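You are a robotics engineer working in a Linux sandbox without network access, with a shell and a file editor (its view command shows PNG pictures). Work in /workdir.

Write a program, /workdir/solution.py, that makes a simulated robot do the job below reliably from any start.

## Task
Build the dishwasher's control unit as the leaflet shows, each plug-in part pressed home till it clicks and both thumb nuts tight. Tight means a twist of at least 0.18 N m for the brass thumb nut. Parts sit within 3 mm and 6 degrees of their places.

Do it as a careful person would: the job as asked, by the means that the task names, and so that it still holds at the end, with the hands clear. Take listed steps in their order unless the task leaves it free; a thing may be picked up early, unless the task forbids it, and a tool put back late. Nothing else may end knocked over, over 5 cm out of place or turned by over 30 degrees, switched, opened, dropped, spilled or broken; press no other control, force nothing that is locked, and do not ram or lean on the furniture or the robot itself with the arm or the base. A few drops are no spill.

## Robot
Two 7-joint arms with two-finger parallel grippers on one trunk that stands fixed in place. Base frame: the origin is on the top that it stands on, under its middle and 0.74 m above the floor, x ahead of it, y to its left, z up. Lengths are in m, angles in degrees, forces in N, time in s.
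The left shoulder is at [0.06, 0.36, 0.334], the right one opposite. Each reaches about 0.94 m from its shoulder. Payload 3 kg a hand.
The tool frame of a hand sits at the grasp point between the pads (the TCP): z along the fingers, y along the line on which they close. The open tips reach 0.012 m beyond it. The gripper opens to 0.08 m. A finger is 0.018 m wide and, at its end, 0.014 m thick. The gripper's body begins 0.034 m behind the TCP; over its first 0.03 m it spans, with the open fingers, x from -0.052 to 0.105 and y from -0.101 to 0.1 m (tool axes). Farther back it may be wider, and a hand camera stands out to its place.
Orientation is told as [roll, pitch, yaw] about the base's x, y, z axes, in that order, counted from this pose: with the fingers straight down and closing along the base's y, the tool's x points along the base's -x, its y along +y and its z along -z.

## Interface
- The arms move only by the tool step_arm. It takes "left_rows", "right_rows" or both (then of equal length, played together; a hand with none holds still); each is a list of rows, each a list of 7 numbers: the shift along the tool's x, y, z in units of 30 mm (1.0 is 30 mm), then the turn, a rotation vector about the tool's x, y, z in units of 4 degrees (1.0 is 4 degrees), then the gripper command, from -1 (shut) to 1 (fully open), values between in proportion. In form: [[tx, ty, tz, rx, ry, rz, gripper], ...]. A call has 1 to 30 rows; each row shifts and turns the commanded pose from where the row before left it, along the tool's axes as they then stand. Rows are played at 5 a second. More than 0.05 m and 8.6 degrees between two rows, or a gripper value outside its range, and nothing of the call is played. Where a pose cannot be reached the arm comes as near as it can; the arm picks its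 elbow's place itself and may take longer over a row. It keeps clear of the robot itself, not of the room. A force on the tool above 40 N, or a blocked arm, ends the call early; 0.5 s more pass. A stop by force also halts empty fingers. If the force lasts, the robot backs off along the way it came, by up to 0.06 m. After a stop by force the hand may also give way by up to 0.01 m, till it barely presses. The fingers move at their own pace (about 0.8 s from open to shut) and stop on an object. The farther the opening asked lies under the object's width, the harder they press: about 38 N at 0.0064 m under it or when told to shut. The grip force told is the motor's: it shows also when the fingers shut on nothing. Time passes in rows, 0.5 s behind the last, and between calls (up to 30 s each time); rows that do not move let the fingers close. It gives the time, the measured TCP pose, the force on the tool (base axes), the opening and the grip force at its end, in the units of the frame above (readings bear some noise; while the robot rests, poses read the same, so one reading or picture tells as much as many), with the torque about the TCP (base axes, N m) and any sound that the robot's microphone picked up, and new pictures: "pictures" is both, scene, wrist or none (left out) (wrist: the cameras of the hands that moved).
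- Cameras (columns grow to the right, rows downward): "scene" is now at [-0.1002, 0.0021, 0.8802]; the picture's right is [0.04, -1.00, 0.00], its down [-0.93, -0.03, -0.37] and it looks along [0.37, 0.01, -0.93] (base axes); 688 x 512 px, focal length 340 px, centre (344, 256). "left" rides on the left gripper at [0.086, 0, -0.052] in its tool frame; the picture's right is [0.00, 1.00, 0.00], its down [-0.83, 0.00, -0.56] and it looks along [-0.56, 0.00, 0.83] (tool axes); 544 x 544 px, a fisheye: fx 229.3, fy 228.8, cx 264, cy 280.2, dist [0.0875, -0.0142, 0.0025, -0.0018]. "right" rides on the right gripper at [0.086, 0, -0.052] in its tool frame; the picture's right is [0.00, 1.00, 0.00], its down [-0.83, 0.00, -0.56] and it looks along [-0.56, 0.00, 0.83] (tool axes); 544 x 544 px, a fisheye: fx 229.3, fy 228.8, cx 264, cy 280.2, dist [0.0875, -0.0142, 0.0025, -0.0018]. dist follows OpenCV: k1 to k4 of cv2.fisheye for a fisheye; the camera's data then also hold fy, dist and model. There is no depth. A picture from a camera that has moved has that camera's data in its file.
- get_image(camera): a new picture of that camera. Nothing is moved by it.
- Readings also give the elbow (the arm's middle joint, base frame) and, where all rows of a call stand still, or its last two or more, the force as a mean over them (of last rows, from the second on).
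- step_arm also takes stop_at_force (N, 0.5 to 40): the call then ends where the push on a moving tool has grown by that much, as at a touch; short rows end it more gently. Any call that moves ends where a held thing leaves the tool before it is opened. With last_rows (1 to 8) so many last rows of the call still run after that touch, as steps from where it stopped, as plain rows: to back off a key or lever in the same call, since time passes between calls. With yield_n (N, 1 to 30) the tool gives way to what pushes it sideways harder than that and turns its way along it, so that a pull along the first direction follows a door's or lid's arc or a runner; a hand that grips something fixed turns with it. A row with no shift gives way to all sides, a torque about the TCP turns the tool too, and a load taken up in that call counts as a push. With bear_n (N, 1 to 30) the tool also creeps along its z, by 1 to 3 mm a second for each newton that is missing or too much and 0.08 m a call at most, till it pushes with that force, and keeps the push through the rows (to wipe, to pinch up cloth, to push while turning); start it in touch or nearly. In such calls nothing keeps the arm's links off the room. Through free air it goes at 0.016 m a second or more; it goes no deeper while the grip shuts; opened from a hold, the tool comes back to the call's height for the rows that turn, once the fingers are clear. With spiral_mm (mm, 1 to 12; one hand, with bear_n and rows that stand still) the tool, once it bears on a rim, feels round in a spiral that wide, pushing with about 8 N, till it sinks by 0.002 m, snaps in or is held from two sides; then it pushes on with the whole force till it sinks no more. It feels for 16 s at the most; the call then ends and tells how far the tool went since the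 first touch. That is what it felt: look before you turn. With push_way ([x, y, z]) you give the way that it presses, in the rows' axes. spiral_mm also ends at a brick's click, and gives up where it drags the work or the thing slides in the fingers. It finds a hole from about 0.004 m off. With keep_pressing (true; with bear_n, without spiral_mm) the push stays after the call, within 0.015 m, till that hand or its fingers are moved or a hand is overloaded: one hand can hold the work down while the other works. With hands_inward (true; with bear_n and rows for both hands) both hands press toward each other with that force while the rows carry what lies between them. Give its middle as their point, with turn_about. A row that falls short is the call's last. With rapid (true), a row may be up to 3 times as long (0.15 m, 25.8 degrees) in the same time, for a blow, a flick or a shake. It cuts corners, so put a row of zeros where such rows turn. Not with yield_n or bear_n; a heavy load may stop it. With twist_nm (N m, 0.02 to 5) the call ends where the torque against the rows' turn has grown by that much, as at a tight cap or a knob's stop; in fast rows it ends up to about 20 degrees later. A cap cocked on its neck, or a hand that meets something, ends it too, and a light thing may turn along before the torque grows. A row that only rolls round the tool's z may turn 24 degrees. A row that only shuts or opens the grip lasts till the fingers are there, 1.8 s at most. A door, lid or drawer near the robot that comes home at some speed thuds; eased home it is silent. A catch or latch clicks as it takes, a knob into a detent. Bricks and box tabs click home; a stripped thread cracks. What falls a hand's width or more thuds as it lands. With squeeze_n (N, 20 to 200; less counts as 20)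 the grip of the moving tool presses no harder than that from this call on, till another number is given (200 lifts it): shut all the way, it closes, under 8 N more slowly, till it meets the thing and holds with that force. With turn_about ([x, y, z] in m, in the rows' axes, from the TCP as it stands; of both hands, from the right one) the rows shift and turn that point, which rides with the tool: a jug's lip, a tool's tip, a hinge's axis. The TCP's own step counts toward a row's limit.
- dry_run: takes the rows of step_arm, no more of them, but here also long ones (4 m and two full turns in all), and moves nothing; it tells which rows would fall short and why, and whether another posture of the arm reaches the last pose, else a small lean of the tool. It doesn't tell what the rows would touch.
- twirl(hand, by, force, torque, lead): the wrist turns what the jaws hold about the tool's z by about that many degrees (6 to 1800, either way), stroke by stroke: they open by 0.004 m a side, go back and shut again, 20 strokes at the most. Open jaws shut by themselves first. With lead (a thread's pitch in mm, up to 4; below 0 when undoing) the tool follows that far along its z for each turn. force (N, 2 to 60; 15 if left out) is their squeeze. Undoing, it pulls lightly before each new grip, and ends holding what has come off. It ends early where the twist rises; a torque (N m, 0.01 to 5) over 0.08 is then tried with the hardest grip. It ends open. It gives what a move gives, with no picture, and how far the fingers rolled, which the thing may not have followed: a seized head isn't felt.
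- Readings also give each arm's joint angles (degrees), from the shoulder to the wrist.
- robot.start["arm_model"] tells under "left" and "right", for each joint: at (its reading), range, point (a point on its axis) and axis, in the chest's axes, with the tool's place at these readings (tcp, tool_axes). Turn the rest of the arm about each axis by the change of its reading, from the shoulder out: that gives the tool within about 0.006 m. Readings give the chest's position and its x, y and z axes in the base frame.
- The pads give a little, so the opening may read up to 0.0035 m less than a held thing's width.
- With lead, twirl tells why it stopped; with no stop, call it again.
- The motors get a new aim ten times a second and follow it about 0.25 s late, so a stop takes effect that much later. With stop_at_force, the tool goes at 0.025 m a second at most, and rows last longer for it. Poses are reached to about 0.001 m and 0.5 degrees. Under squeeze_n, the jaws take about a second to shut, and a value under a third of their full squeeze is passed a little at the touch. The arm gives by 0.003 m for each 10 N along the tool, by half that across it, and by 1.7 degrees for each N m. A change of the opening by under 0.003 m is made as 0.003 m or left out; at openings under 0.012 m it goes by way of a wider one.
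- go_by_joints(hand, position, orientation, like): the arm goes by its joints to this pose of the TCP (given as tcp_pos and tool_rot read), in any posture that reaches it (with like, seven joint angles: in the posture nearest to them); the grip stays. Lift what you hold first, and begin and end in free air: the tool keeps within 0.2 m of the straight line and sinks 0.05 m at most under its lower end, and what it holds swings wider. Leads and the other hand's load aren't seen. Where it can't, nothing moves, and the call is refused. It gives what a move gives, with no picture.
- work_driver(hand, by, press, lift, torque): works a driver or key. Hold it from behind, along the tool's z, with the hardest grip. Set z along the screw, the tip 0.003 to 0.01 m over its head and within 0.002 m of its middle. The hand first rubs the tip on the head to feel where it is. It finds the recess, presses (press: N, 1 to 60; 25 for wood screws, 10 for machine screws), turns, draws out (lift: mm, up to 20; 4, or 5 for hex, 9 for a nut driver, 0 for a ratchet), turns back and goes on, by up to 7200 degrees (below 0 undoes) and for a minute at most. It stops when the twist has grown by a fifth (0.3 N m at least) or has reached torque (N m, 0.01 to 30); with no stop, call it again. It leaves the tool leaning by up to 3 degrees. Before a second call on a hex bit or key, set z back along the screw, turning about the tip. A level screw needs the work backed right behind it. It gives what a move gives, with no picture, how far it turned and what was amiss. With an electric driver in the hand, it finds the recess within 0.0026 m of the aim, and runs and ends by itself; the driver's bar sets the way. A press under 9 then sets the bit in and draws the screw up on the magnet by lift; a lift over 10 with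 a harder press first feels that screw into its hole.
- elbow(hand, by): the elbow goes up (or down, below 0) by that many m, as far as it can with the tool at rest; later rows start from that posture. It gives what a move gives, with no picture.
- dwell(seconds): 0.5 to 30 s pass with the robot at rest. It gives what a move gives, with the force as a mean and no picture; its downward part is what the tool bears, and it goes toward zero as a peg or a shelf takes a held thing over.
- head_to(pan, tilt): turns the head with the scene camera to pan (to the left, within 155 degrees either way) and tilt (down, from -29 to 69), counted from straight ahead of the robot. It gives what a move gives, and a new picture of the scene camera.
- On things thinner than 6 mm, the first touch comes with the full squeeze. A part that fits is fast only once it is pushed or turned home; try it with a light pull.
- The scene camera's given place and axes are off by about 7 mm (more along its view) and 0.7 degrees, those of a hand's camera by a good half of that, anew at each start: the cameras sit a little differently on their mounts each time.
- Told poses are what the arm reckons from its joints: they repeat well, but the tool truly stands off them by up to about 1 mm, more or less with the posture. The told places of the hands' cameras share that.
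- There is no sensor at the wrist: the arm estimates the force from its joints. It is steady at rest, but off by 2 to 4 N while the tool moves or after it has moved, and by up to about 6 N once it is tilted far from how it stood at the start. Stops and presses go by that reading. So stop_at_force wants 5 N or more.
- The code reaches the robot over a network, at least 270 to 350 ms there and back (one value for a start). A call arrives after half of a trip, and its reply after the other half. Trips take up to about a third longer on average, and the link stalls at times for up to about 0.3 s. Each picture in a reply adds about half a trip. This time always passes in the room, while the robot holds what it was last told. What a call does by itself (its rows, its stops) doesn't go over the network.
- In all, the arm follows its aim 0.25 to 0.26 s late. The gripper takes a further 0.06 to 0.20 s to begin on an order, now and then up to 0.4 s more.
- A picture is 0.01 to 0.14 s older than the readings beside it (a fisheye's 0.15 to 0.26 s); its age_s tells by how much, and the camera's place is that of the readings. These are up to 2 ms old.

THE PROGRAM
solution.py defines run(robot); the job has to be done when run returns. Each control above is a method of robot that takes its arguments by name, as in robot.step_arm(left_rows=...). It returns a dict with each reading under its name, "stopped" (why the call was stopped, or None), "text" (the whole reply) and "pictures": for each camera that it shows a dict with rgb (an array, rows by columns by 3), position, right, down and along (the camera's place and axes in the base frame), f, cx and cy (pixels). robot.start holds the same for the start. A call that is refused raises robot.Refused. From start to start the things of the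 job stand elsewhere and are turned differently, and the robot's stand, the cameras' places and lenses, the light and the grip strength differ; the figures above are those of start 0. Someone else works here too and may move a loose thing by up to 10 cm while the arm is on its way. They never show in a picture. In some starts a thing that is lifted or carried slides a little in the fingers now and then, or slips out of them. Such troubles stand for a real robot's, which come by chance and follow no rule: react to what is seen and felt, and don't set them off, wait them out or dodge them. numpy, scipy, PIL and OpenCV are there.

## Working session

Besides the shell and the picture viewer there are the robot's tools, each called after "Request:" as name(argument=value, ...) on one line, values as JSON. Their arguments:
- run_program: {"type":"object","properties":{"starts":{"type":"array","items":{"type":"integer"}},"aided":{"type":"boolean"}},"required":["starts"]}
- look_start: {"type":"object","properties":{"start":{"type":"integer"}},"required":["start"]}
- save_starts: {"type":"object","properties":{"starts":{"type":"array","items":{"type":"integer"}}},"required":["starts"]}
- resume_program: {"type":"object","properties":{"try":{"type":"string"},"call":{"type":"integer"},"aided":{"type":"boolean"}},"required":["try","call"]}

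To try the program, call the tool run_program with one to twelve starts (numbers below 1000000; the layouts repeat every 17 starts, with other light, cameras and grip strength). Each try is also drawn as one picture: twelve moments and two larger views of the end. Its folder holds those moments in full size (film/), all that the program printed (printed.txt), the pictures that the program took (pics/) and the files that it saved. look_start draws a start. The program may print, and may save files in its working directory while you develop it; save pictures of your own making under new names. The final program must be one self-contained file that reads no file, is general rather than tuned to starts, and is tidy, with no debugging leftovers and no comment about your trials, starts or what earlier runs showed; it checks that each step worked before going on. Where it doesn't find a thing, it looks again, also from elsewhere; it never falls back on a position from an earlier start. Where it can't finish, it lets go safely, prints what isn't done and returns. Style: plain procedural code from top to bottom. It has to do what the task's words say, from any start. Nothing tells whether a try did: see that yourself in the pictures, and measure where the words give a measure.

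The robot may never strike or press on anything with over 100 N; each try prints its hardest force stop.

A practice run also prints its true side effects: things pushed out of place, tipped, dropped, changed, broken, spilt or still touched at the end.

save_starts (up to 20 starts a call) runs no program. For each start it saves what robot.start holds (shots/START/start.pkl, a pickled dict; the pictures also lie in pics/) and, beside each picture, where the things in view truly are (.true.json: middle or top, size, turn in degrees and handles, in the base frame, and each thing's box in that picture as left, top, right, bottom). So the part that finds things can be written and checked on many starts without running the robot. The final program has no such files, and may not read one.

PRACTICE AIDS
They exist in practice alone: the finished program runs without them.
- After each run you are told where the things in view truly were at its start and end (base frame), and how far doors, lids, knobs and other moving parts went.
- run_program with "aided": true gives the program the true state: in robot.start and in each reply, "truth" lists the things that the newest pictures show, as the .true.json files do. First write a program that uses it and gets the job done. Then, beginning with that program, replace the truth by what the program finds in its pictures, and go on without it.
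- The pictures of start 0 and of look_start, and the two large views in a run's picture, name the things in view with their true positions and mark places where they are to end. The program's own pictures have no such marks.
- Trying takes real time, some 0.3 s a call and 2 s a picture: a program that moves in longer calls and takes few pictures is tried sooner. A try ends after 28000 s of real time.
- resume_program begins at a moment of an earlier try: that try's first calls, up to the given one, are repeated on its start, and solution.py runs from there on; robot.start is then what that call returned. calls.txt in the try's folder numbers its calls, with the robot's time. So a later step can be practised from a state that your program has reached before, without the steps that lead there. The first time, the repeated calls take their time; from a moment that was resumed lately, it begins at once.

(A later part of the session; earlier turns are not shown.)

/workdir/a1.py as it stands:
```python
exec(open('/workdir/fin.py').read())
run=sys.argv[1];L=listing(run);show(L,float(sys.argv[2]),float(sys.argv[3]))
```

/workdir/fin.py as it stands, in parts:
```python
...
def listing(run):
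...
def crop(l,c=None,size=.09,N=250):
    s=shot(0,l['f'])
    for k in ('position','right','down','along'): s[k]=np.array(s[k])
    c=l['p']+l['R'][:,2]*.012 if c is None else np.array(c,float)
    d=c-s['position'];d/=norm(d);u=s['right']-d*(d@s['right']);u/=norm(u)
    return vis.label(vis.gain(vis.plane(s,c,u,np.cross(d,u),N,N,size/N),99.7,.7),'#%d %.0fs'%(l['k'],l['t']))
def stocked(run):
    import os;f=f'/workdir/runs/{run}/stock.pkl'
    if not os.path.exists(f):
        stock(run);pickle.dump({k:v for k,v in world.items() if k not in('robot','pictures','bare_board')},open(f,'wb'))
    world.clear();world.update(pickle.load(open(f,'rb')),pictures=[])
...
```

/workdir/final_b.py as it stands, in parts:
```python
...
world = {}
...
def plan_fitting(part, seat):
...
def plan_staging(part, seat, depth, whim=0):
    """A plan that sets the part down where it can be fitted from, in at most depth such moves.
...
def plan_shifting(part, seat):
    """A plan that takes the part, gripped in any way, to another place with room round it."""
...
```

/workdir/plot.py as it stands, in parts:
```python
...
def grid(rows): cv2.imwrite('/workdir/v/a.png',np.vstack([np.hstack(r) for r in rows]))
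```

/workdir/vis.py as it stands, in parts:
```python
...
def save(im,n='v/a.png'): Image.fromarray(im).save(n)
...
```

```bash
cd /workdir; cat src/90_run.py src/65_looking.py
```

```text
# ---------------------------------------------------------------- the job

def build():
    """Finds the things and fits the parts in the leaflet's order, as far as that goes."""
    if not resume():
        for hand in HANDS:
            p, R = tcp(hand)
            glide(hand, np.r_[p[:2], max(p[2], 0.33)])
        if not take_stock():
            raise Stuck("the board and the leaflet can't be found")
        find_missing()
    while world["steps"] and not enough():
        kind, seat = world["steps"][0]
        if not fit(kind, seat):
            raise Stuck(f"the {kind} can't be found or fitted")
        print(f"Fitted the {kind} at {world['told']['time_s']:.0f} s.")
        world["steps"].pop(0)
    checkpoint()


def withdraw():
    """Sets down what a hand still holds right below it, lets go and takes both hands away."""
    for hand in HANDS:
        if world["load"][hand]:
            world["load"][hand] = None
            glide(hand, tcp(hand)[0] * [1, 1, 0] + 0.013 * UP, step=0.005, stop_at_force=TOUCH)
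            set_fingers(hand, min(opening(hand) + 0.01, FULL_OPENING))
        if tcp(hand)[0][2] < world["in_air"][hand][0][2] - 0.005:
            rise(hand, stop_at_force=TOUCH)
    world["bumps"] = 0
    for hand in sorted(HANDS, key=lambda hand: hand != world["active"]):
        park(hand)


def run(robot):
    world.clear()
    world.update(robot=robot, told=dict(robot.start), board=None, leaflet=None, active="left", pictures=[], taken=0,
                 barred=[], empty=[], missed=[], searches=0, bumps=0, board_doubted=False, doubts=[],
                 random=np.random.default_rng(1), load={hand: None for hand in HANDS},
                 grip={hand: 1.0 for hand in HANDS}, mount={hand: np.zeros(6) for hand in HANDS})
    world.update(aim={hand: tcp(hand) for hand in HANDS}, in_air={hand: tcp(hand) for hand in HANDS})
    world["steps"] = [(kind, seat) for kind in KINDS for seat in KINDS[kind]["seats"]]
    world["parts"] = [dict(kind=kind, state="missing") for kind, _ in world["steps"]]
    try:
        build()
    except (Stuck, robot.Refused) as reason:
        print(f"Stopped: {reason}.")
    withdraw()
    for doubt in world["doubts"]:
        print(f"Not sure: {doubt}.")
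    if world["steps"]:
        print("Not done:", ", ".join(kind for kind, _ in world["steps"]))
    else:
        print("All parts are fitted.")
# ---------------------------------------------------------------- looking round and keeping track

# For the left camera, mirrored for the right: the place looked at (x, y), the yaw and the dip of the view.
SURVEY = ((0.52, 0.42, 0, 80), (0.56, 0.14, 0, 75), (0.36, 0.02, -90, 85), (0.3, 0.25, -45, 88),
          (0.13, 0.08, -110, 85), (-0.02, 0.14, -110, 80), (0.27, 0.47, 60, 85))
# Distance, dip and yaw of the views of the board that show how a camera sits.
BOARD_VIEWS = ((0.26, 85, -45), (0.19, 62, -130), (0.19, 62, -45), (0.19, 62, 40), (0.2, 88, 0))
SIDE = {"left": 1, "right": -1}
NEARBY_YAWS = np.array([0, -15, 15, -30, 30])
ALL_YAWS = np.arange(0, 360, 30)
MOST_SEARCHES = 4
AS_DELIVERED = {kind: ["standing"] if kind in ("buzzer", "heater relay", "spacer", "guard", "thumb nut") else ["lying"]
                for kind in KINDS}


def loose_parts():
    return [part for part in world["parts"] if part["state"] == "loose"]


def missing_parts():
    return [part for part in world["parts"] if part["state"] == "missing"]


def missing_kinds():
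    return sorted({part["kind"] for part in missing_parts()})


def pictures_since(number):
    return [picture for picture in world["pictures"] if picture["number"] >= number]


def in_plain_sight(part, picture):
    corners = part["p"] + (lattice(*[[-0.4, 0.4]] * 3) * size_of(part["kind"])) @ part["R"].T
    others = np.r_[part_solids(part), furnishings(), loads()]
    return sees(picture, corners).all() and not hidden(camera(picture)[0], corners, others).any()


def look(hand):
    """Takes a picture, and marks the parts as missing that it should show but doesn't.

    A part that was missed twice at one place and found there again is left for the fingers to feel."""
    picture = take_picture(hand)
    picture["number"] = world["taken"]
    world.update(taken=world["taken"] + 1, pictures=world["pictures"][-29:] + [picture])
    for part in loose_parts():
        misses = sum(norm(part["p"] - place) < 0.012 for place in world["missed"])
        if misses < 2 and norm(camera(picture)[0] - part["p"]) < 0.33 and in_plain_sight(part, picture):
            spot, rest = spot_of(part)
            if fit_spot(part["kind"], rest, spot, [picture])[1] < 0.8:
                print(f"The {part['kind']} isn't where it was; looking for it.")
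                part["state"] = "missing"
                world["missed"].append(part["p"])
                note("gone", part["kind"], part["p"])
    return picture


def look_at(target, ranges, dips, yaws, hands=HANDS):
    """Takes a camera to where it sees the target, and gives its picture; None if there is no such place."""
    for hand, q in viewpoints(target, ranges, dips, yaws, hands)[:8]:
        if travel(hand, q):
            return look(hand)
    return None


def survey(shift=0.0):
    """Pictures of the whole table from above."""
    first = world["taken"]
    for hand in sorted(HANDS, key=lambda hand: hand != world["active"]):
        for x, y, yaw, dip in SURVEY:
            look_at(np.array([x + shift, SIDE[hand] * (y + shift), 0]), (0.4, 0.43, 0.46), (dip, dip - 10),
                    SIDE[hand] * (yaw + NEARBY_YAWS), (hand,))
    return pictures_since(first)


def look_around(centre, distance, hands=HANDS):
    """Pictures of one place from above and from three sides."""
    first = world["taken"]
    for yaw in (-100, 0, 100):
        look_at(centre * [1, 1, 0], (distance, distance + 0.05), (72, 85, 60), yaw + 1.5 * NEARBY_YAWS, hands)
    return pictures_since(first)


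def set_board(spot):
    """Notes where the board lies, and with it the parts on it."""
    (p0, R0), (p1, R1) = flat_pose(world["board"]), flat_pose(spot)
    for part in world["parts"]:
        if part["state"] == "fitted":
            part.update(p=p1 + R1 @ R0.T @ (part["p"] - p0), R=R1 @ R0.T @ part["R"])
    world["board"] = spot


def find_board_again(hands=HANDS):
    for distance in (0.28, 0.36):
        pictures = look_around(on_board([0, 0, 0]), distance, hands)
        patch = green_patch(pictures) if pictures else None
        if patch is not None:
            patch[2] = world["board"][2] + (patch[2] - world["board"][2] + 90) % 180 - 90
        for start in [world["board"]] + ([] if patch is None else [patch, patch + [0, 0, 180]]):
            for picture in pictures:
                spot = locate_board(picture, start, 0.012)
                if spot is not None:
                    set_board(spot)
                    return True
        if patch is not None and (abs(patch - world["board"]) > [0.007, 0.007, 4]).any():
            set_board(patch)
    return False


def take_stock():
    """Finds the leaflet, the board and the parts, and how the cameras sit. Tells whether it can go on."""
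    for shift in (0, 0.03, 0.06):
        first = world["taken"]
        world["leaflet"] = None
        pictures = survey(shift)
        leaflet = find_leaflet(pictures)
        world.update(leaflet=leaflet, board=np.zeros(3))
        board = None if leaflet is None else green_patch(pictures)
        if board is None:
            continue
        world["board"] = board
        for hand in sorted(HANDS, key=lambda hand: hand != world["active"]):
            for distance, dip, yaw in BOARD_VIEWS:
                look_at(on_board([0, 0, BOARD_TOP]), distance + np.array([0, 0.03, 0.06]),
                        (dip, dip + (10 if dip < 80 else -10)), SIDE[hand] * (yaw + NEARBY_YAWS), (hand,))
        world["bare_board"] = pictures_since(first)[len(pictures):]
        if calibrate(world["bare_board"], pictures, board):
            world["leaflet"] = None
            again = find_leaflet(pictures)
            world["leaflet"] = leaflet if again is None else again
            adopt(sightings(KINDS, AS_DELIVERED.get, pictures_since(first), WORK_AREA), first)
            world["at_first"] = world["board"], part_solids()
            return True
    return False


def search_table(place, distance):
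    """Looks for the missing parts on the table round this place."""
    first = world["taken"]
    pictures = look_around(place, distance)
    area = [(x - 0.6 * distance - 0.03, x + 0.6 * distance + 0.03) for x in place[:2]]
    if pictures:
        adopt(sightings(missing_kinds(), any_rest, pictures, area), first)


def search_everywhere(shift):
    """Looks over the whole table for the missing parts, and then more closely where one may be."""
    first = world["taken"]
    found = sightings(missing_kinds(), any_rest, survey(shift), WORK_AREA)
    adopt(found, first)
    visited = []
    for _, kind, p, R in found:
        if len(visited) < 4 and is_wanted(kind, p, R) and all(norm(p - place) > 0.06 for place in visited):
            visited.append(p)
            search_table(p, 0.24)


def search_board(part, least_merit):
    """Looks for a missing part on the board, by comparing it with the pictures of the bare board."""
    pairs = []
    for old in sorted(world["bare_board"], key=lambda picture: picture["hand"] != world["active"]):
        hand, q = old["hand"], old["joints"]
        if clearance(whole_arm(hand, q)[5:], surroundings(hand)) > 0.004 and travel(hand, q):
            pairs.append((old, look(hand)))
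    if len(pairs) < 3:
        return
    spots = [spot for spot in (locate_board(new, world["board"], 0.012) for _, new in pairs) if spot is not None]
    if spots:
        set_board(np.median(spots, 0))
    p, R, merit, filled = stray_pose(part["kind"], [(new, change_map(part["kind"], old, new)) for old, new in pairs])
    note("stray", part["kind"], p, R[:, 2].round(2), round(merit, 2), round(filled, 2), [new["number"] for _, new in pairs])
    if filled > 0.25 and merit > least_merit:
        part.update(state="astray", p=p, R=R, margin=2.0)


def find_missing(kind=None):
    """Looks for the missing parts near where they were, and everywhere while one of this kind is needed."""
    def needed():
        return [part for part in missing_parts() if kind in (None, part["kind"])]

    for part in missing_parts():
        if part["state"] == "missing" and "p" in part and (not part.get("sought") or part["kind"] == kind):
            part["sought"] = True
            search_table(part["p"], 0.24)
            if part["state"] == "missing" and part.get("fell") and norm(part["p"] - on_board([0, 0, 0])) < 0.25:
                search_board(part, 2.5)
            if part["state"] == "missing":
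                search_table(part["p"], 0.3)
    for least_merit in (2.5, 1.5):
        if needed():
            if world["searches"] == MOST_SEARCHES:
                raise Stuck(f"a {needed()[0]['kind']} can't be found")
            world["searches"] += 1
            search_everywhere(world["random"].uniform(0, 0.07))
        for part in needed():
            if part.get("fell"):
                search_board(part, least_merit)


def inspect(part):
    """Looks at a part from more sides till it is clear which way its top points."""
    viewed = []
    for _ in range(5):
        options = read_top(part, pictures_since(part["since"]))
        if part["top_known"] or part["state"] != "loose":
            break
        picture = None
        for option in sorted(options, key=lambda option: option["seen"] > 0.8):
            top = option["R"][:, 2]
            if picture is None and top[2] > -0.7 and not any(top @ way > 0.7 for way in viewed):
                viewed.append(top)
                dips, yaws = ((65, 80), ALL_YAWS) if top[2] > 0.7 else ((42, 52, 62), heading(-top) + 1.5 * NEARBY_YAWS)
                picture = look_at(part["p"], (0.14, 0.17, 0.21), dips, yaws)
        if picture is None or part["state"] != "loose":
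            break
    part.update(top_known=True, trust=np.clip(options[0]["marked"], 0, 0.6))
```

```bash
cd /workdir; cat src/70_planning.py
```

```text
# ---------------------------------------------------------------- planning grasps

HOVER = 0.065
TILTS = [0, -12, 12, -24, 24, -33, -42, 38, 47, 55, 64]
PAD = lattice(np.linspace(-8, 8, 9), [0], np.linspace(-5, 11, 9)) * MM


def is_upright(part):
    return part["R"][2, 2] > 0.7 or (part["kind"] == "spacer" and part["R"][2, 2] < -0.7)


def grips(kind, rest, tipping, straight, spacing):
    """Ways to hold a part that rests as given, with the fingers closing along y, at heights spacing mm apart.

    The part is to be tipped about y by that angle before it is set down.
    Gives their costs and the tool's poses from the part's middle."""
    half = extent(kind, rest) / 2
    if tipping:
        ways = lattice(np.array([-35, -32, -29]) + 90 * (tipping < 0), np.arange(-18, 19, 1.5), np.arange(-6, 30))
    else:
        ways = lattice([0] if straight else TILTS, [0] if straight and KINDS[kind]["round"] else [0, -5, 5, -9, 9],
                       half[2] / MM + np.arange(-9, 12, spacing))
    p, R = np.c_[ways[:, 1], 0 * ways[:, 1], ways[:, 2]] * MM, tool(0, ways[:, 0])
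    hand, tipped = hand_solids(2 * half[1]), turn(1, tipping)
    over_table = np.minimum(lowest(placed(hand, p, R)) + half[2],
                            lowest(placed(hand, p @ tipped.T, tipped @ R)) + (abs(tipped) @ half)[2])
    pads, face, astride = p[:, None] + PAD @ R.transpose(0, 2, 1), half.copy(), True
    if KINDS[kind]["round"] and abs(rest[1, 2]) < 0.7:
        across = 0 if abs(rest[2, 2]) > 0.7 else 2
        face[across] = 0.005
        reach = pads[..., across] * (abs(pads) <= face + 1e-5).all(-1)
        astride = (reach.min(1) < -0.0015) & (reach.max(1) > 0.0015)
    touching = (abs(pads) <= face + 1e-5).all(-1)
    cover = touching.mean(1) / np.minimum(face[::2] / 0.009, 1).prod()
    middle = (pads * touching[..., None]).sum(1) / np.maximum(touching.sum(1), 1)[:, None]
    cost = 4 * np.maximum(0.8 - cover, 0) + 300 * np.maximum(0.003 - over_table, 0)
    cost += 20 * abs(p[:, 0]) if tipping else 80 * abs(p[:, 0]) + 80 * abs(middle[:, 0]) + abs(ways[:, 0]) / 16
    cost += 3 * (half[2] - p[:, 2])
    good = np.flatnonzero((cover > 0.25) & (over_table > 0.0012) & astride)
    good = good[clearance(placed(PALM, p[good], R[good]), placed(shape_of(kind), np.zeros(3), rest)) > 0.003]
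    good = good[np.argsort(cost[good])[:8 if tipping else None]]
    return cost[good], p[good], R[good]


def askew(kind, rest):
    """By how many degrees the part's faces stand off the pads."""
    along = abs(rest[1])
    return np.degrees(np.arccos(min(1, max(along[2], norm(along[:2]) if KINDS[kind]["round"] else along.max()))))


def crowding(shape, p, R, fixed, wanted):
    """The cost of the hand's standing at each pose, for how near it comes to things."""
    near = fixed[1:][distances(p[::len(p) // 50 + 1], fixed[1:]).min(0) < 0.2]
    gaps = in_batches(lambda *pose: clearance(placed(shape, *pose), near), 400, p, R)
    return 3 * np.maximum(1 - gaps / wanted, 0) ** 2 + 1000 * (gaps < 0)


def stretch(hand, p, R):
    """A rough cost of tool poses, for how near to the shoulder or how far from it the wrist would be."""
    distance = norm(p - WRIST[2] * R[..., 2] - SHOULDER[hand])
    return 25 * np.maximum(0.36 - distance, 0) + 15 * np.maximum(distance - 0.72, 0)


def is_barred(hand, p, R):
    return any(hand == h and norm(p - q) < 0.012 and norm(spin_of(R.T @ S)) < 14 for h, q, S in world["barred"])


def way_in(hand, p, R, shape, fixed, height, upward=False):
    """How the tool gets straight down to a pose: the cost, and the posture to start from; or None."""
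    best_low = None if is_barred(hand, p, R) else stance(hand, p, R, fixed)
    slants = [UP] if upward else [UP, -R[:, 2], UP - R[:, 0] * [1, 1, 0], UP + R[:, 0] * [1, 1, 0]]
    for extra, way in enumerate(slants if best_low else []):
        line = p + np.linspace(0, height, 9)[:, None] * way / max(way[2], 0.5)
        gaps = clearance(placed(shape, line, R), fixed[1:])
        if gaps.min() > 0 and gaps[-1] > 0.008:
            low, high = best_low, stance(hand, line[-1], R, fixed, best_low[0])
            if high is None:
                high = stance(hand, line[-1], R, fixed)
                low = high and stance(hand, p, R, fixed, high[0])
            if low:
                return (low[1] + high[1]) / 3 + 0.3 * extra, high[0]
    return None


def closings(part, rough):
    """The ways the fingers can close on a part: how it rests in the grip's frame, and that frame's yaws.

    Only a rough grip may be askew or on a jumper's loop."""
    if KINDS[part["kind"]]["round"] and abs(part["R"][2, 2]) > 0.97:
        return [(turn(0, 180 * (part["R"][2, 2] < 0)), np.arange(0, 360, 15))]
    level = 2 if KINDS[part["kind"]]["round"] else abs(part["R"][2]).argmin()
    yaws = heading(part["R"][:, level]) + np.arange(0, 360, 15 if rough and part["kind"] != "guard" else 90)
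    ways = [(turn(2, -yaw) @ part["R"], np.array([yaw])) for yaw in yaws]
    return [way for way in ways if rough or KINDS[part["kind"]]["mark"] is not LOOP or abs(way[0][1, 2]) < 0.7]


def endings(hand, p, R, cost, shape, fixed, height):
    """The first few of these poses that the tool can be lowered to, as (cost, index, posture above it)."""
    order = np.argsort(cost + stretch(hand, p, R))[:40]
    ways = ((j, way_in(hand, p[j], R[j], shape, fixed, height, True)) for j in order if cost[j] < 100)
    return list(itertools.islice(((cost[j] + way[0], j, way[1]) for j, way in ways if way), 10))


def transfers(part, tipping, goals, final, rough=False):
    """Plans for moving a part to one of the goals, the best first.

    goals(rest) gives rows of x, y, z, yaw and cost for the part as it rests in the grip's frame."""
    kind, plans, bound = part["kind"], [], 100
    for rest, yaws in closings(part, rough):
        width, ending = extent(kind, rest)[1], turn(1, tipping) @ rest
        width += 0.016 * abs(rest[1, 2]) * (KINDS[kind]["mark"] is LOOP)
        onto_side = rest[2, 2] < -0.7 and abs(ending[2, 0]) > 0.7
        if tipping and not (is_upright(dict(part, R=ending)) or onto_side):
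            continue
        straight = final and (KINDS[kind]["round"] or kind == "guard")
        costs, offsets, tilts = grips(kind, rest, tipping, straight, 3.0 if rough else 1.5)
        if not len(costs):
            continue
        costs = costs + askew(kind, rest) / 12
        targets = goals(ending)
        if not len(targets):
            continue
        grip, yaw = lattice(np.arange(len(costs)), np.arange(len(yaws))).T
        p, R = part["p"] + apply(turn(2, yaws[yaw]), offsets[grip]), turn(2, yaws[yaw]) @ tilts[grip]
        turned = turn(2, targets[:, 3]) @ turn(1, tipping)
        end_p, end_R = targets[:, :3] + np.einsum("tij,gj->gti", turned, offsets), turned @ tilts[:, None]
        gaps = np.minimum(width + np.array([0.016, 0.008]), FULL_OPENING)
        letting_go = hand_solids(width + (0.004 if final else 0.01))
        for hand in sorted(HANDS, key=lambda hand: stretch(hand, p, R).min()):
            if stretch(hand, p, R).min() > 3.5 + 2 * (not plans) or stretch(hand, end_p, end_R).min() > 6:
                continue
            fixed = surroundings(hand, skip=part)
            taking = np.array([crowding(hand_solids(gap), p, R, fixed, 0.008) for gap in gaps]) + [[0], [0.8]]
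            guess, room, ends = costs[grip] + taking.min(0) + stretch(hand, p, R), None, {}
            if final:
                room = crowding(letting_go, end_p.reshape(-1, 3), end_R.reshape(-1, 3, 3), fixed, 0.004)
                room = room.reshape(len(costs), -1) + targets[:, 4]
                guess += (room + stretch(hand, end_p, end_R)).min(1)[grip]
            tries = collections.Counter()
            for i in np.argsort(guess):
                if guess[i] > bound or tries.total() > 80:
                    break
                g, gap, attitude = grip[i], gaps[taking[:, i].argmin()], R[i].round(2).tobytes()
                if tries[attitude] == 2:
                    continue
                tries[attitude] += 1
                down = way_in(hand, p[i], R[i], hand_solids(gap), fixed, HOVER)
                if down and g not in ends:
                    cost = room[g] if final else crowding(letting_go, end_p[g], end_R[g], fixed, 0.02) + targets[:, 4]
                    ends[g] = endings(hand, end_p[g], end_R[g], cost, letting_go, fixed, rise_for(kind, final))
                for cost, j, q in ends[g] if down else []:
                    total = costs[g] + taking[:, i].min() + down[0] + cost + abs(q - down[1]).max() / 250
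                    total += 0.3 * (hand != world["active"])
                    bound = min(bound, total - (0.3 if final else 0.6))
                    plans.append(dict(
                        cost=total, hand=hand, width=width, gap=gap, final=final, rough=rough, grasp=(p[i], R[i]),
                        before=down[1], after=q, load=(kind, -tilts[g].T @ offsets[g], tilts[g].T @ rest),
                        goal=(targets[j, :3], turn(2, targets[j, 3]) @ ending)))
    return sorted(plans, key=lambda plan: plan["cost"])


def rise_for(kind, final):
    """How far above its goal a part is brought before it is lowered."""
    on_stud = final and kind in ("spacer", "guard", "thumb nut")
    return STUD_TOP + 0.022 - LEVELS.get(kind, BOARD_TOP) if on_stud else HOVER


def plan_fitting(part, seat):
    kind = part["kind"]
    p, _ = seat_pose(kind, seat)

    def goals(rest):
        yaws = np.arange(0, 360, 15) if KINDS[kind]["round"] else np.array([0, 180]) - heading(rest[:, 0])
        return np.array([[*p, world["board"][2] + yaw, 0] for yaw in yaws])

    return next(iter(transfers(part, 0, goals, True)), None) if is_upright(part) else None


def free_spots(part, seat):
    """Places between the things on the table with room for a part, each with its cost."""
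    corners = on_board(lattice([-0.14, 0.14], [-0.085, 0.085], [0]))
    sheet = spread(world["leaflet"][None], lattice([0, 0.15], [-0.2, 0.2], [0]))[0]
    homes = [other["home"] for other in world["parts"] if "home" in other]
    known = np.r_[corners, sheet, list(SHOULDER.values()), homes]
    hull = cv2.convexHull(known[:, :2].astype(np.float32))
    spots = np.r_[[part["p"] * [1, 1, 0]], table_grid(WORK_AREA, 0.025, 0).reshape(-1, 3)]
    spots = spots[[cv2.pointPolygonTest(hull, (float(x), float(y)), True) > -0.01 for x, y, _ in spots]]
    room = distances(spots + 0.01 * UP, np.r_[STAND, furnishings(), part_solids(part)]).min(1)
    spots, room = spots[room > 0.038], room[room > 0.038]
    cost = 2 * norm(spots - part["p"]) + 2 * norm(spots - corners.mean(0)) + 25 * np.maximum(0.075 - room, 0)
    cost += 15 * np.maximum(0.16 - distances(spots + 0.05 * UP, STAND).min(1), 0)
    above_seat = seat_pose(part["kind"], seat)[0] + 0.08 * UP
    cost += np.min([stretch(hand, spots + 0.08 * UP, DOWNWARD) + stretch(hand, above_seat, DOWNWARD)
                    for hand in HANDS], 0)
    order = np.argsort(cost)[:150]
    return spots[order], cost[order] - cost.min(initial=99)


def table_goals(part, seat, whim=0):
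    """The function that gives the goals on the table for a part, as transfers takes it.

    whim blurs their costs, so that other goals than the most obvious come up."""
    spots, costs = free_spots(part, seat)
    i, yaw = lattice(np.arange(len(spots)), ALL_YAWS).T
    costs = costs[i] / (1 + whim) + whim * world["random"].random(len(i))

    def goals(rest):
        return np.c_[resting(part["kind"], rest, spots[i])[0], yaw, costs]

    return goals


def plan_staging(part, seat, depth, whim=0):
    """A plan that sets the part down where it can be fitted from, in at most depth such moves.

    Its entry "onward" is the cost of the moves that follow."""
    goals, found = table_goals(part, seat, whim), []
    for tippings in ([0],) if is_upright(part) else ([90, -90], [0])[:depth]:
        plans = sorted((plan for tipping in tippings for plan in transfers(part, tipping, goals, False)),
                       key=lambda plan: plan["cost"])
        tried = []
        for plan in plans:
            p, R = plan["goal"]
            if len(tried) == 5 + whim or any(norm(p - q) < 0.04 and norm(spin_of(R.T @ S)) < 40 for q, S in tried):
                continue
            tried.append((p, R))
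            was, part["p"], part["R"] = (part["p"], part["R"]), p, R
            onward = plan_fitting(part, seat) if is_upright(part) else depth > 1 and plan_staging(part, seat, depth - 1)
            part["p"], part["R"] = was
            if onward:
                found.append(dict(plan, onward=onward["cost"] + onward.get("onward", -2) + 2))
                if onward["cost"] < 3.5 or len(found) == 3:
                    break
        if found and min(plan["cost"] + plan["onward"] for plan in found) < 12:
            break
    return min(found, key=lambda plan: plan["cost"] + plan["onward"], default=None)


def plan_shifting(part, seat):
    """A plan that takes the part, gripped in any way, to another place with room round it."""
    def goals(rest):
        rows = everywhere(rest)
        return rows[norm(rows[:, :2] - part["p"][:2]) > 0.05]

    everywhere = table_goals(part, seat, 1)
    return next(iter(transfers(part, 0, goals, False, True)), None)


def plan_move(part, seat):
    """The next move for a part: to its seat if that goes well enough, else to a better place on the table."""
    direct = plan_fitting(part, seat)
    if direct and direct["cost"] < 4.5:
        return direct
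    staged = plan_staging(part, seat, 2)
    if direct and not (staged and staged["onward"] < direct["cost"] - 2):
        return direct
    return staged or plan_staging(part, seat, 2, 4) or plan_staging(part, seat, 2, 10) or plan_shifting(part, seat)
```

```bash
cd /workdir; export OMP_NUM_THREADS=1; awk '$1>=601 && $1<=692 {printf "%s:%s:%s ", $1,$2,substr($4,1,2)}' runs/025_start49/calls.txt; echo; ls runs/025_start49/film; cat > a2.py <<'E'
exec(open('/workdir/fin.py').read())
run='025_start49';L=listing(run)
ims=[crop(L[k],c,s,400) for k,c,s in [(103,None,.12),(104,(.322,.126,.075),.2),(105,(.322,.2,.05),.4),(107,(.322,.2,.05),.4),(108,(.322,.15,.05),.45),(118,(.318,.2,.05),.35)]]
vis.save(vis.grid(ims,3))
E
python3 a2.py
```

```text
601:1272.2:ge 602:1273.6:st 603:1274.9:st 604:1277.5:st 605:1282.3:st 606:1322.7:tw 607:1324.1:st 608:1355.6:tw 609:1359.6:st 610:1409.0:tw 611:1412.6:st 612:1417.8:tw 613:1420.4:st 614:1452.7:tw 615:1453.7:st 616:1457.2:tw 617:1459.2:st 618:1462.8:tw 619:1464.2:st 620:1467.8:tw 621:1469.3:st 622:1472.8:tw 623:1474.3:st 624:1475.7:st 625:1477.5:st 626:1478.9:st 627:1480.2:st 628:1484.2:go 629:1486.1:go 630:1486.4:ge 631:1488.5:go 632:1488.8:ge 633:1491.1:go 634:1491.4:ge 635:1494.4:go 636:1494.7:ge 637:1497.2:go 638:1497.5:ge 639:1499.5:go 640:1499.8:ge 641:1502.4:go 642:1502.7:ge 643:1504.8:go 644:1505.9:go 645:1506.2:ge 646:1509.4:go 647:1512.2:go 648:1514.5:go 649:1518.3:go 650:1518.6:ge 651:1521.2:go 652:1521.5:ge 653:1523.6:go 654:1523.9:ge 655:1526.6:go 656:1526.9:ge 657:1529.0:go 658:1530.2:go 659:1530.5:ge 660:1541.5:go 661:1542.7:st 662:1543.0:ge 663:1545.1:st 664:1548.5:st 665:1550.2:st 666:1552.2:st 667:1554.5:go 668:1555.5:st 669:1556.8:st 670:1557.8:st 671:1563.6:go 672:1564.9:go 673:1566.0:go 674:1567.2:go 675:1568.8:go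 676:1570.3:go 677:1577.7:go 678:1579.3:go 679:1580.7:go 680:1582.2:go 681:1586.7:go 682:1587.9:go 683:1589.3:go 684:1590.4:go 685:1594.7:go 686:1598.8:go 687:1602.8:go 688:1603.8:st 689:1605.6:st 690:1608.0:go 691:1608.3:ge 692:1610.2:go 
00_0s.png
01_37s.png
02_92s.png
03_174s.png
04_274s.png
05_384s.png
06_601s.png
07_828s.png
08_1021s.png
09_1197s.png
10_1530s.png
11_1741s.png
```

View /workdir/v/a.png

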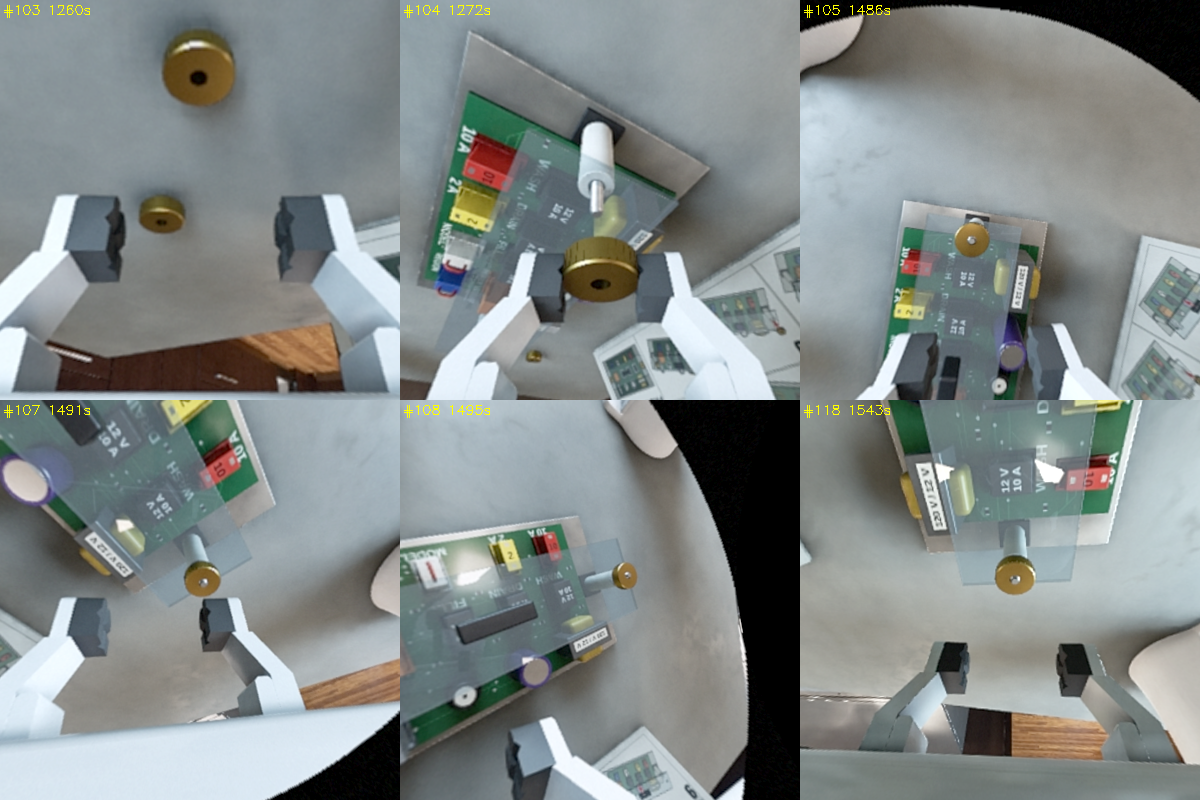

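```bash
cd /workdir; export OMP_NUM_THREADS=1; python3 a1.py 025_start64 100 200; cat > a3.py <<'E'
exec(open('/workdir/fin.py').read())
run='025_start64';stocked(run)
for p in world['parts']: print(p['kind'],p['state'],p.get('p'),p.get('R',np.eye(3))[:,2].round(1),p.get('top_known'))
print(world['board'],world['leaflet'])
part=world['parts'][0];t=time.time();print(plan_fitting(part,world['steps'][0][1]),time.time()-t)
print(plan_staging(part,world['steps'][0][1],2),time.time()-t)
print(plan_shifting(part,world['steps'][0][1]),time.time()-t)
E
python3 a3.py; cat src/20_robot.py
```

```text
                         J #21 c55 101s l [282. -41. 118.] [ -0.   6. -60.]
                         J #22 c57 104s l [278. -50. 118.] [ 0.  6. 10.]
                         J #23 c59 106s l [325. -49. 121.] [ 0. 33. -0.]
                         J #24 c61 139s l [  87. -195.  120.] [ -0. -14. -92.]
                         J #25 c63 142s l [  88. -197.  120.] [ -0. -14. -95.]
buzzer loose [ 0.082 -0.256  0.01 ] [0. 0. 1.] False
capacitor loose [ 0.44  -0.336  0.014] [0.2 1.  0. ] False
program module loose [0.178 0.136 0.008] [-0.4  0.9  0. ] False
small relay loose [0.25  0.253 0.01 ] [-1.   0.2  0. ] False
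small relay loose [0.358 0.194 0.01 ] [-0.6  0.8  0. ] False
small relay loose [0.047 0.073 0.01 ] [0.9 0.5 0. ] False
heater relay loose [0.342 0.263 0.015] [0. 0. 1.] False
yellow fuse loose [ 0.122 -0.162  0.006] [-0.8  0.7  0. ] False
red fuse loose [ 0.385 -0.243  0.006] [-0.6  0.8  0. ] False
blue jumper loose [ 0.313 -0.234  0.007] [ 1. -0.  0.] False
white jumper loose [ 0.231 -0.26   0.007] [0.9 0.4 0. ] False
spacer loose [0.287 0.18  0.026] [0. 0. 1.] True
spacer loose [0.25  0.345 0.026] [0. 0. 1.] True
guard loose [ 0.466 -0.02   0.014] [0. 0. 1.] True
thumb nut loose [ 0.257 -0.401  0.006] [0. 0. 1.] True
thumb nut loose [ 0.225 -0.465  0.006] [0. 0. 1.] True
[  0.283  -0.046 268.544] [ 0.519 -0.008 -0.6  ]
None 0.04013514518737793
None 0.6720168590545654
None 1.0298495292663574
# ---------------------------------------------------------------- the robot's shape and kinematics

SHOULDER = {"left": np.array([0.06, 0.36, 0.334]), "right": np.array([0.06, -0.36, 0.334])}
SIGN = {"left": np.array([-1.0, 1, -1, 1, -1, 1, -1]), "right": np.ones(7)}
LOW = np.array([-164.0, -90, -164, 6, -164, -25, -209])
HIGH = np.array([164.0, 90, 164, 173, 164, 141, 119])
UPPER_ARM = np.array([0.0825, 0, 0.316])
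FOREARM = np.array([-0.0825, 0, 0.384])
WRIST = np.array([-0.088, 0, 0.207])
DOWNWARD = np.diag([-1.0, 1.0, -1.0])
CAMERA_AT = np.array([0.0865, 0, -0.052])
CAMERA_DIP = 55.7
FULL_OPENING = 0.08

# Balls round the right arm's links, by the joint that carries them; the left arm is its mirror image.
LINKS = {
    0: [solid((0, -72, 0), radius=62), solid((0, -35, -70), radius=58)],
    1: [solid((0, 72, 0), radius=62), solid((0, 30, 70), radius=60), solid((0, 0, 150), radius=62)],
    2: [solid((-75, 5, -85), radius=62), solid((0, 58, 0), radius=60)],
    3: [solid((0, -58, 0), radius=60), solid((-70, -5, 75), radius=62)],
    4: [solid((0, 0, -235), radius=60), solid((0, 50, -165), radius=46), solid((0, 82, -90), radius=42),
        solid((0, 78, 0), radius=58)],
    5: [solid((0, 8, 0), radius=56), solid((-88, 0, -22), radius=58), solid((-88, 0, 35), radius=50)],
    6: [solid((0, 0, -125), radius=50), solid((-42, -42, -125), radius=32)],
}
MIRROR = {"left": np.r_[1, -1, np.ones(14)], "right": np.ones(16)}
PALM_BALLS = np.array([solid((0, y, -70), radius=38) for y in (-70, 70)] + [solid((93, 0, -64), radius=24)])
PALM = np.array([
    solid((0, 0, -55), (18, 100, 20), 2.5), solid((0, 0, -85), (22, 97, 17), 2.5),
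    solid((0, 0, -97), (31, 31, 9), 2), solid((-36, 0, -62), (16, 18, 16), 2),
    solid((93, 0, -64), (12, 15, 12), 2.5, turn(1, 34)), solid((56, 0, -81), (30, 5, 4), 2, turn(1, -22))])
MAST = np.array(
    [solid((0, 0, 26), (43, 17, 24), 2, turn(2, yaw)) for yaw in (0, 45, 90, 135)]
    + [solid((0, 0, 65), (26, 26, 15), 6), solid((-14, 0, 93), (89, 25, 5), 3), solid((-78, 0, 106), (12, 12, 4), 14),
       solid((-82, 0, 500), (13, 13, 400), 8, turn(1, -11.5))])
FEET = np.array([part for y in (360, -360) for part in (
    solid((58, y, 72), (0.01, 0.01, 55), 76), solid((60, y, 240), (0.01, 0.01, 70), 60),
    solid((-45, y, 30), (55, 50, 25), 35))])
STAND = np.r_[MAST, FEET]
TABLE = np.array([solid((0, 0, -500), (3000, 3000, 500))])
FENCE = np.array([solid((x, 0, 0), (500, 3000, 3000)) for x in (-900, 1400)]
                 + [solid((0, y, 0), (3000, 500, 3000)) for y in (-1500, 1500)])


def tool(yaw, tilt=0.0):
    """The tool pointing down, turned by yaw; a positive tilt raises its camera side."""
    return turn(2, yaw) @ turn(1, tilt) @ DOWNWARD


def fingers(width):
    """The fingers' solids in the tool frame."""
    y = width / MM / 2
    return np.array([part for s in (-1, 1) for part in (
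        solid((0, s * (y + 7.3), 3), (8.8, 7.3, 9), 0.3),
        solid((0, s * (y + 17), -12), (9, 3, 10), 0.5, turn(0, s * 33)),
        solid((0, s * (y + 17), -28), (10, 9, 8), 0.5))])


def frames(hand, angles):
    """Place and rotation of each link; the last is the tool's pose."""
    q = np.asarray(angles, float) * SIGN[hand]
    R = [turn(2, q[..., 0])]
    for i in range(1, 7):
        R.append(R[-1] @ turn(1 if i % 2 else 2, q[..., i]))
    shoulder = np.broadcast_to(SHOULDER[hand], q.shape[:-1] + (3,))
    elbow = shoulder + R[2] @ UPPER_ARM
    wrist = elbow + R[3] @ FOREARM
    return list(zip((shoulder, shoulder, elbow, elbow, wrist, wrist, wrist + R[5] @ WRIST), R))


def arm_solids(hand, angles, first=0):
    poses = frames(hand, angles)
    return np.concatenate([placed(LINKS[i] * MIRROR[hand], *poses[i]) for i in range(first, 7)], -2)


def folding(hand, angles):
    """The gap between the arm's own shoulder and its wrist or hand."""
    balls = np.concatenate([arm_solids(hand, angles), placed(PALM_BALLS, *frames(hand, angles)[6])], -2)
    wrist, shoulder = balls[..., 9:, None, :], balls[..., None, :5, :]
    return (norm(wrist[..., :3] - shoulder[..., :3]) - wrist[..., 15] - shoulder[..., 15]).min((-2, -1))


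def postures(hand, p, R):
    """All joint angles that give this tool pose, in small steps of the last joint."""
    q7 = np.tile(np.arange(LOW[6] + 5, HIGH[6] - 4, 2.0) * SIGN[hand][6], 4)
    wrist_side, shoulder_side = np.repeat([[1, -1, 1, -1], [1, 1, -1, -1]], len(q7) // 4, 1)
    R6 = R @ turn(2, -q7)
    v = SHOULDER[hand] - p + R6 @ WRIST
    c = (norm(v) ** 2 - UPPER_ARM @ UPPER_ARM - FOREARM @ FOREARM) / (2 * norm(UPPER_ARM) * norm(FOREARM))
    q4 = np.degrees(np.arccos(np.clip(c, -1, 1))) + heading(UPPER_ARM[::-2]) - heading(FOREARM[::-2])
    v4, v6 = -(turn(1, -q4) @ UPPER_ARM + FOREARM), np.einsum("nji,nj->ni", R6, v)
    k = v4[:, 2] / np.hypot(v6[:, 0], v6[:, 2])
    q6 = np.degrees(np.arctan2(-v6[:, 0], v6[:, 2]) + wrist_side * np.arccos(np.clip(k, -1, 1)))
    q5 = heading(v4.T) - heading(apply(turn(1, q6), v6).T)
    R3 = R6 @ turn(1, -q6) @ turn(2, -q5) @ turn(1, -q4)
    q1 = heading(shoulder_side * R3[:, :, 2].T)
    q2 = shoulder_side * np.degrees(np.arccos(np.clip(R3[:, 2, 2], -1, 1)))
    q3 = heading(shoulder_side * np.array([-R3[:, 2, 0], R3[:, 2, 1]]))
    middle = (LOW + HIGH) / 2
    q = (np.stack([q1, q2, q3, q4, q5, q6, q7], 1) * SIGN[hand] - middle + 180) % 360 - 180 + middle
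    return q[(abs(c) < 1) & (abs(k) < 1) & ((q > LOW + 4) & (q < HIGH - 4)).all(1) & (q[:, 3] > 42)]


def strain(q):
    """How awkward postures are: near a joint's limit, twisted or stretched."""
    room = np.minimum(q - LOW, HIGH - q) / [1, 1, 1, 0.6, 1, 1, 1]
    return ((np.maximum(25 - room, 0) ** 2).sum(-1) / 80 + (q[..., 2] / 70) ** 2 + (q[..., 4] / 80) ** 2
            + (q[..., 0] / 130) ** 2 + (np.maximum(75 - q[..., 3], 0) / 20) ** 2)
```

```bash
cd /workdir; export OMP_NUM_THREADS=1; python3 a1.py 025_start39 1225 2100 | cut -c8-
```

```text
     ssssssssssssss #104 c560 1233s r [258.   8.  94.] [-0.  0.  1.]
              JJJJs #105 c566 1254s l [ 326. -330.   79.] [   0.    0. -172.]
       ssssJJJsssss #106 c579 1280s l [ 266. -149.   81.] [ -0.  -0. -90.]
                JJs #107 c583 1289s l [ 268. -157.   82.] [  0. -35.  90.]
       ssssJJJssssJ #108 c596 1314s l [ 263. -144.  154.] [ -0.  16. -55.]
                  J #109 c598 1316s l [ 261. -146.  154.] [ -0.  16. -23.]
                  J #110 c600 1319s l [ 264. -153.  154.] [-0. 16. 55.]
                 Js #111 c603 1332s l [ 330. -135.   80.] [ 0. -0. 89.]
        ssssJJsssss #112 c615 1358s l [ 330. -135.   80.] [ -0.   0. -30.]
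                JJs #113 c619 1368s l [ 337. -138.   83.] [  0. -35. 150.]
         ssssJJssJJ #114 c630 1389s l [ 204. -143.  154.] [  0.  17. -55.]
                  J #115 c632 1392s l [ 202. -144.  154.] [ -0.  17. -22.]
                  J #116 c634 1394s l [ 204. -152.  154.] [ 0. 16. 55.]
                 JJ #117 c637 1400s l [ 202. -123.  211.] [  0.  16. -77.]
                 JJ #118 c640 1405s l [ 185. -157.  211.] [ 0. 16. 23.]
                  J #119 c642 1407s l [ 221. -128.  211.] [-0. 29. 55.]
                  J #120 c644 1412s l [568. 470. 311.] [-0. 24. 30.]
                  J #121 c646 1415s l [426.  65. 311.] [ -0.  29. -60.]
                  J #122 c648 1418s l [381. 285. 309.] [ -0.  32. -45.]
                  J #123 c650 1421s l [191. 122. 311.] [ -0.  29. -80.]
                  J #124 c652 1423s l [ 35. 219. 370.] [  0.  24. -80.]
                  J #125 c654 1427s l [342. 535. 310.] [-0. 29. 30.]
                 JJ #126 c657 1432s r [ 566. -476.  310.] [ 0. 25.  0.]
                  J #127 c659 1435s r [ 578. -196.  309.] [-0. 19.  0.]
                  J #128 c661 1437s r [425. -63. 310.] [ 0. 29. 60.]
                  J #129 c663 1440s r [ 379. -284.  309.] [-0. 32. 45.]
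                  J #130 c665 1443s r [ 190. -121.  311.] [ 0. 29. 80.]
                  J #131 c667 1445s r [  33. -219.  370.] [-0. 24. 80.]
                  J #132 c669 1449s r [ 341. -534.  310.] [  0.  29. -30.]
                JJJ #133 c673 1464s l [-90. 516. 154.] [ -0.  16. -78.]
                 JJ #134 c676 1469s l [-104.  536.  152.] [  0.  29. 123.]
                 JJ #135 c679 1476s l [720. 380. 154.] [  0.  16. -78.]
                 JJ #136 c682 1482s l [716. 375. 154.] [ 0. 16. -0.]
                 JJ #137 c685 1488s l [723. 369. 154.] [  0.  16. 100.]
               JJJJ #138 c690 1501s r [-111. -481.  151.] [  -0.   29. -145.]
               JJJJ #139 c695 1512s r [335.  88. 183.] [-0. 29. 15.]
                  J #140 c697 1515s r [310.  72. 118.] [ -0.   6. 101.]
                  J #141 c699 1517s r [305.  73. 119.] [ 0.  6. 60.]
                  J #142 c701 1520s r [299.  82. 118.] [ -0.   6. -10.]
                  J #143 c703 1522s r [347.  80. 121.] [-0. 32.  0.]
               JJJJ #144 c708 1533s l [336.  73. 183.] [ -0.  29. -15.]
                  J #145 c710 1536s l [310.  89. 119.] [   0.    7. -100.]
                  J #146 c712 1539s l [304.  89. 118.] [  0.   6. -60.]
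                  J #147 c714 1542s l [300.  79. 118.] [-0.  6. 10.]
                  J #148 c716 1544s l [348.  81. 122.] [-0. 32. -0.]
                  J #149 c718 1553s l [533. 445. 311.] [-0. 25.  0.]
                  J #150 c720 1556s l [393.  31. 310.] [ -0.  29. -60.]
                  J #151 c722 1558s l [347. 253. 309.] [ -0.  32. -45.]
                  J #152 c724 1560s l [158.  90. 310.] [ -0.  29. -80.]
                  J #153 c726 1563s l [  6. 177. 311.] [ -0.  24. -95.]
                  J #154 c728 1567s l [308. 502. 310.] [-0. 29. 30.]
                 JJ #155 c731 1572s r [ 535. -450.  311.] [-0. 24. 30.]
                  J #156 c733 1575s r [ 547. -175.  309.] [-0. 19. 15.]
                  J #157 c735 1577s r [388. -30. 310.] [ 0. 29. 75.]
                  J #158 c737 1579s r [ 346. -252.  309.] [-0. 32. 45.]
                  J #159 c739 1582s r [157. -89. 311.] [ 0. 29. 80.]
                  J #160 c741 1584s r [   5. -177.  311.] [-0. 25. 95.]
                  J #161 c743 1589s r [ 308. -501.  310.] [ -0.  29. -30.]
                JJJ #162 c747 1603s l [-108.  514.  151.] [ -0.  29. 123.]
             JJJJJJ #163 c754 1635s l [-216.  304.  152.] [  -0.   29. -123.]
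JJJJJJJJJJJJJJJJJJJJJJJJJJJJJJJJJJJJJ #164 c799 1780s l [-337.  383.   76.] [  0. -14. 160.]
                JJJ #165 c803 1790s l [-290.  355.  122.] [  0. -14. 148.]
                JJJ #166 c807 1802s l [-314.  397.  152.] [ 0. 30. 23.]
                JJJ #167 c811 1819s l [-286.  348.  202.] [  0.   4. 145.]
                 JJ #168 c814 1824s l [-321.  334.  122.] [  0. -14. 160.]
                 JJ #169 c817 1840s l [534. 446. 311.] [ 0. 24.  0.]
                  J #170 c819 1842s l [394.  32. 311.] [ -0.  29. -60.]
                  J #171 c821 1844s l [348. 254. 310.] [ -0.  32. -45.]
                  J #172 c823 1847s l [155.  91. 311.] [ -0.  29. -95.]
                  J #173 c825 1849s l [  8. 178. 311.] [  0.  24. -95.]
                  J #174 c827 1853s l [310. 504. 311.] [-0. 29. 30.]
                 JJ #175 c830 1858s r [ 536. -451.  310.] [-0. 24. 30.]
                  J #176 c832 1860s r [ 549. -175.  309.] [ 0. 19. 15.]
                  J #177 c834 1862s r [393. -32. 310.] [ 0. 29. 60.]
                  J #178 c836 1865s r [ 348. -253.  309.] [-0. 32. 45.]
                  J #179 c838 1867s r [155. -90. 311.] [ 0. 29. 95.]
                  J #180 c840 1870s r [   7. -178.  311.] [ 0. 24. 95.]
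                  J #181 c842 1874s r [ 309. -503.  311.] [ -0.  30. -30.]
                JJJ #182 c846 1887s l [-99. 491. 155.] [ 0. 16.  0.]
                 JJ #183 c849 1894s l [-110.  516.  151.] [ -0.  29. 122.]
             JJJJJJ #184 c856 1919s r [-206.  334.  154.] [  0.  16. -55.]
                  J #185 c858 1921s r [-207.  334.  154.] [  0.  16. -45.]
                  J #186 c860 1926s r [-171.  308.  149.] [ -0.   5. 145.]
                  J #187 c862 1948s l [-112.  695.  150.] [  0.   4. -55.]
              JJJJJ #188 c868 1964s l [-117.  691.  150.] [  0.   4. -45.]
                  J #189 c870 1968s l [-94. 659. 154.] [ 0. 16. 55.]
                 JJ #190 c873 1974s l [538. 443. 311.] [-0. 24. 30.]
                  J #191 c875 1977s l [396.  36. 311.] [ -0.  30. -60.]
                  J #192 c877 1979s l [350. 257. 309.] [  0.  32. -45.]
                  J #193 c879 1982s l [161.  94. 311.] [  0.  30. -80.]
                  J #194 c881 1984s l [  9. 182. 311.] [  0.  24. -95.]
                  J #195 c883 1989s l [312. 506. 311.] [ 0. 29. 30.]
                 JJ #196 c886 1994s r [ 536. -447.  311.] [ 0. 24.  0.]
                  J #197 c888 1997s r [ 549. -167.  309.] [-0. 19.  0.]
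                  J #198 c890 1999s r [396. -34. 311.] [ 0. 29. 60.]
                  J #199 c892 2001s r [ 350. -255.  309.] [ 0. 32. 45.]
                  J #200 c894 2004s r [160. -93. 311.] [ 0. 29. 80.]
                  J #201 c896 2006s r [   9. -179.  310.] [ 0. 24. 95.]
                  J #202 c898 2010s r [ 311. -505.  310.] [  0.  29. -30.]
                JJJ #203 c902 2022s l [-108.  516.  152.] [ -0.  29. 122.]
            JJJJJJJ #204 c910 2046s r [-203.  338.  153.] [  0.  16. -55.]
                  J #205 c912 2048s r [-204.  338.  154.] [  0.  16. -45.]
                  J #206 c914 2053s r [-169.  311.  149.] [  0.   4. 145.]
                  J #207 c916 2073s r [-172.  290.  150.] [   0.    4. -145.]
                  J #208 c918 2078s r [-207.  265.  154.] [-0. 17. 45.]
                  J #209 c920 2079s r [-205.  264.  153.] [ 0. 17. 55.]
```

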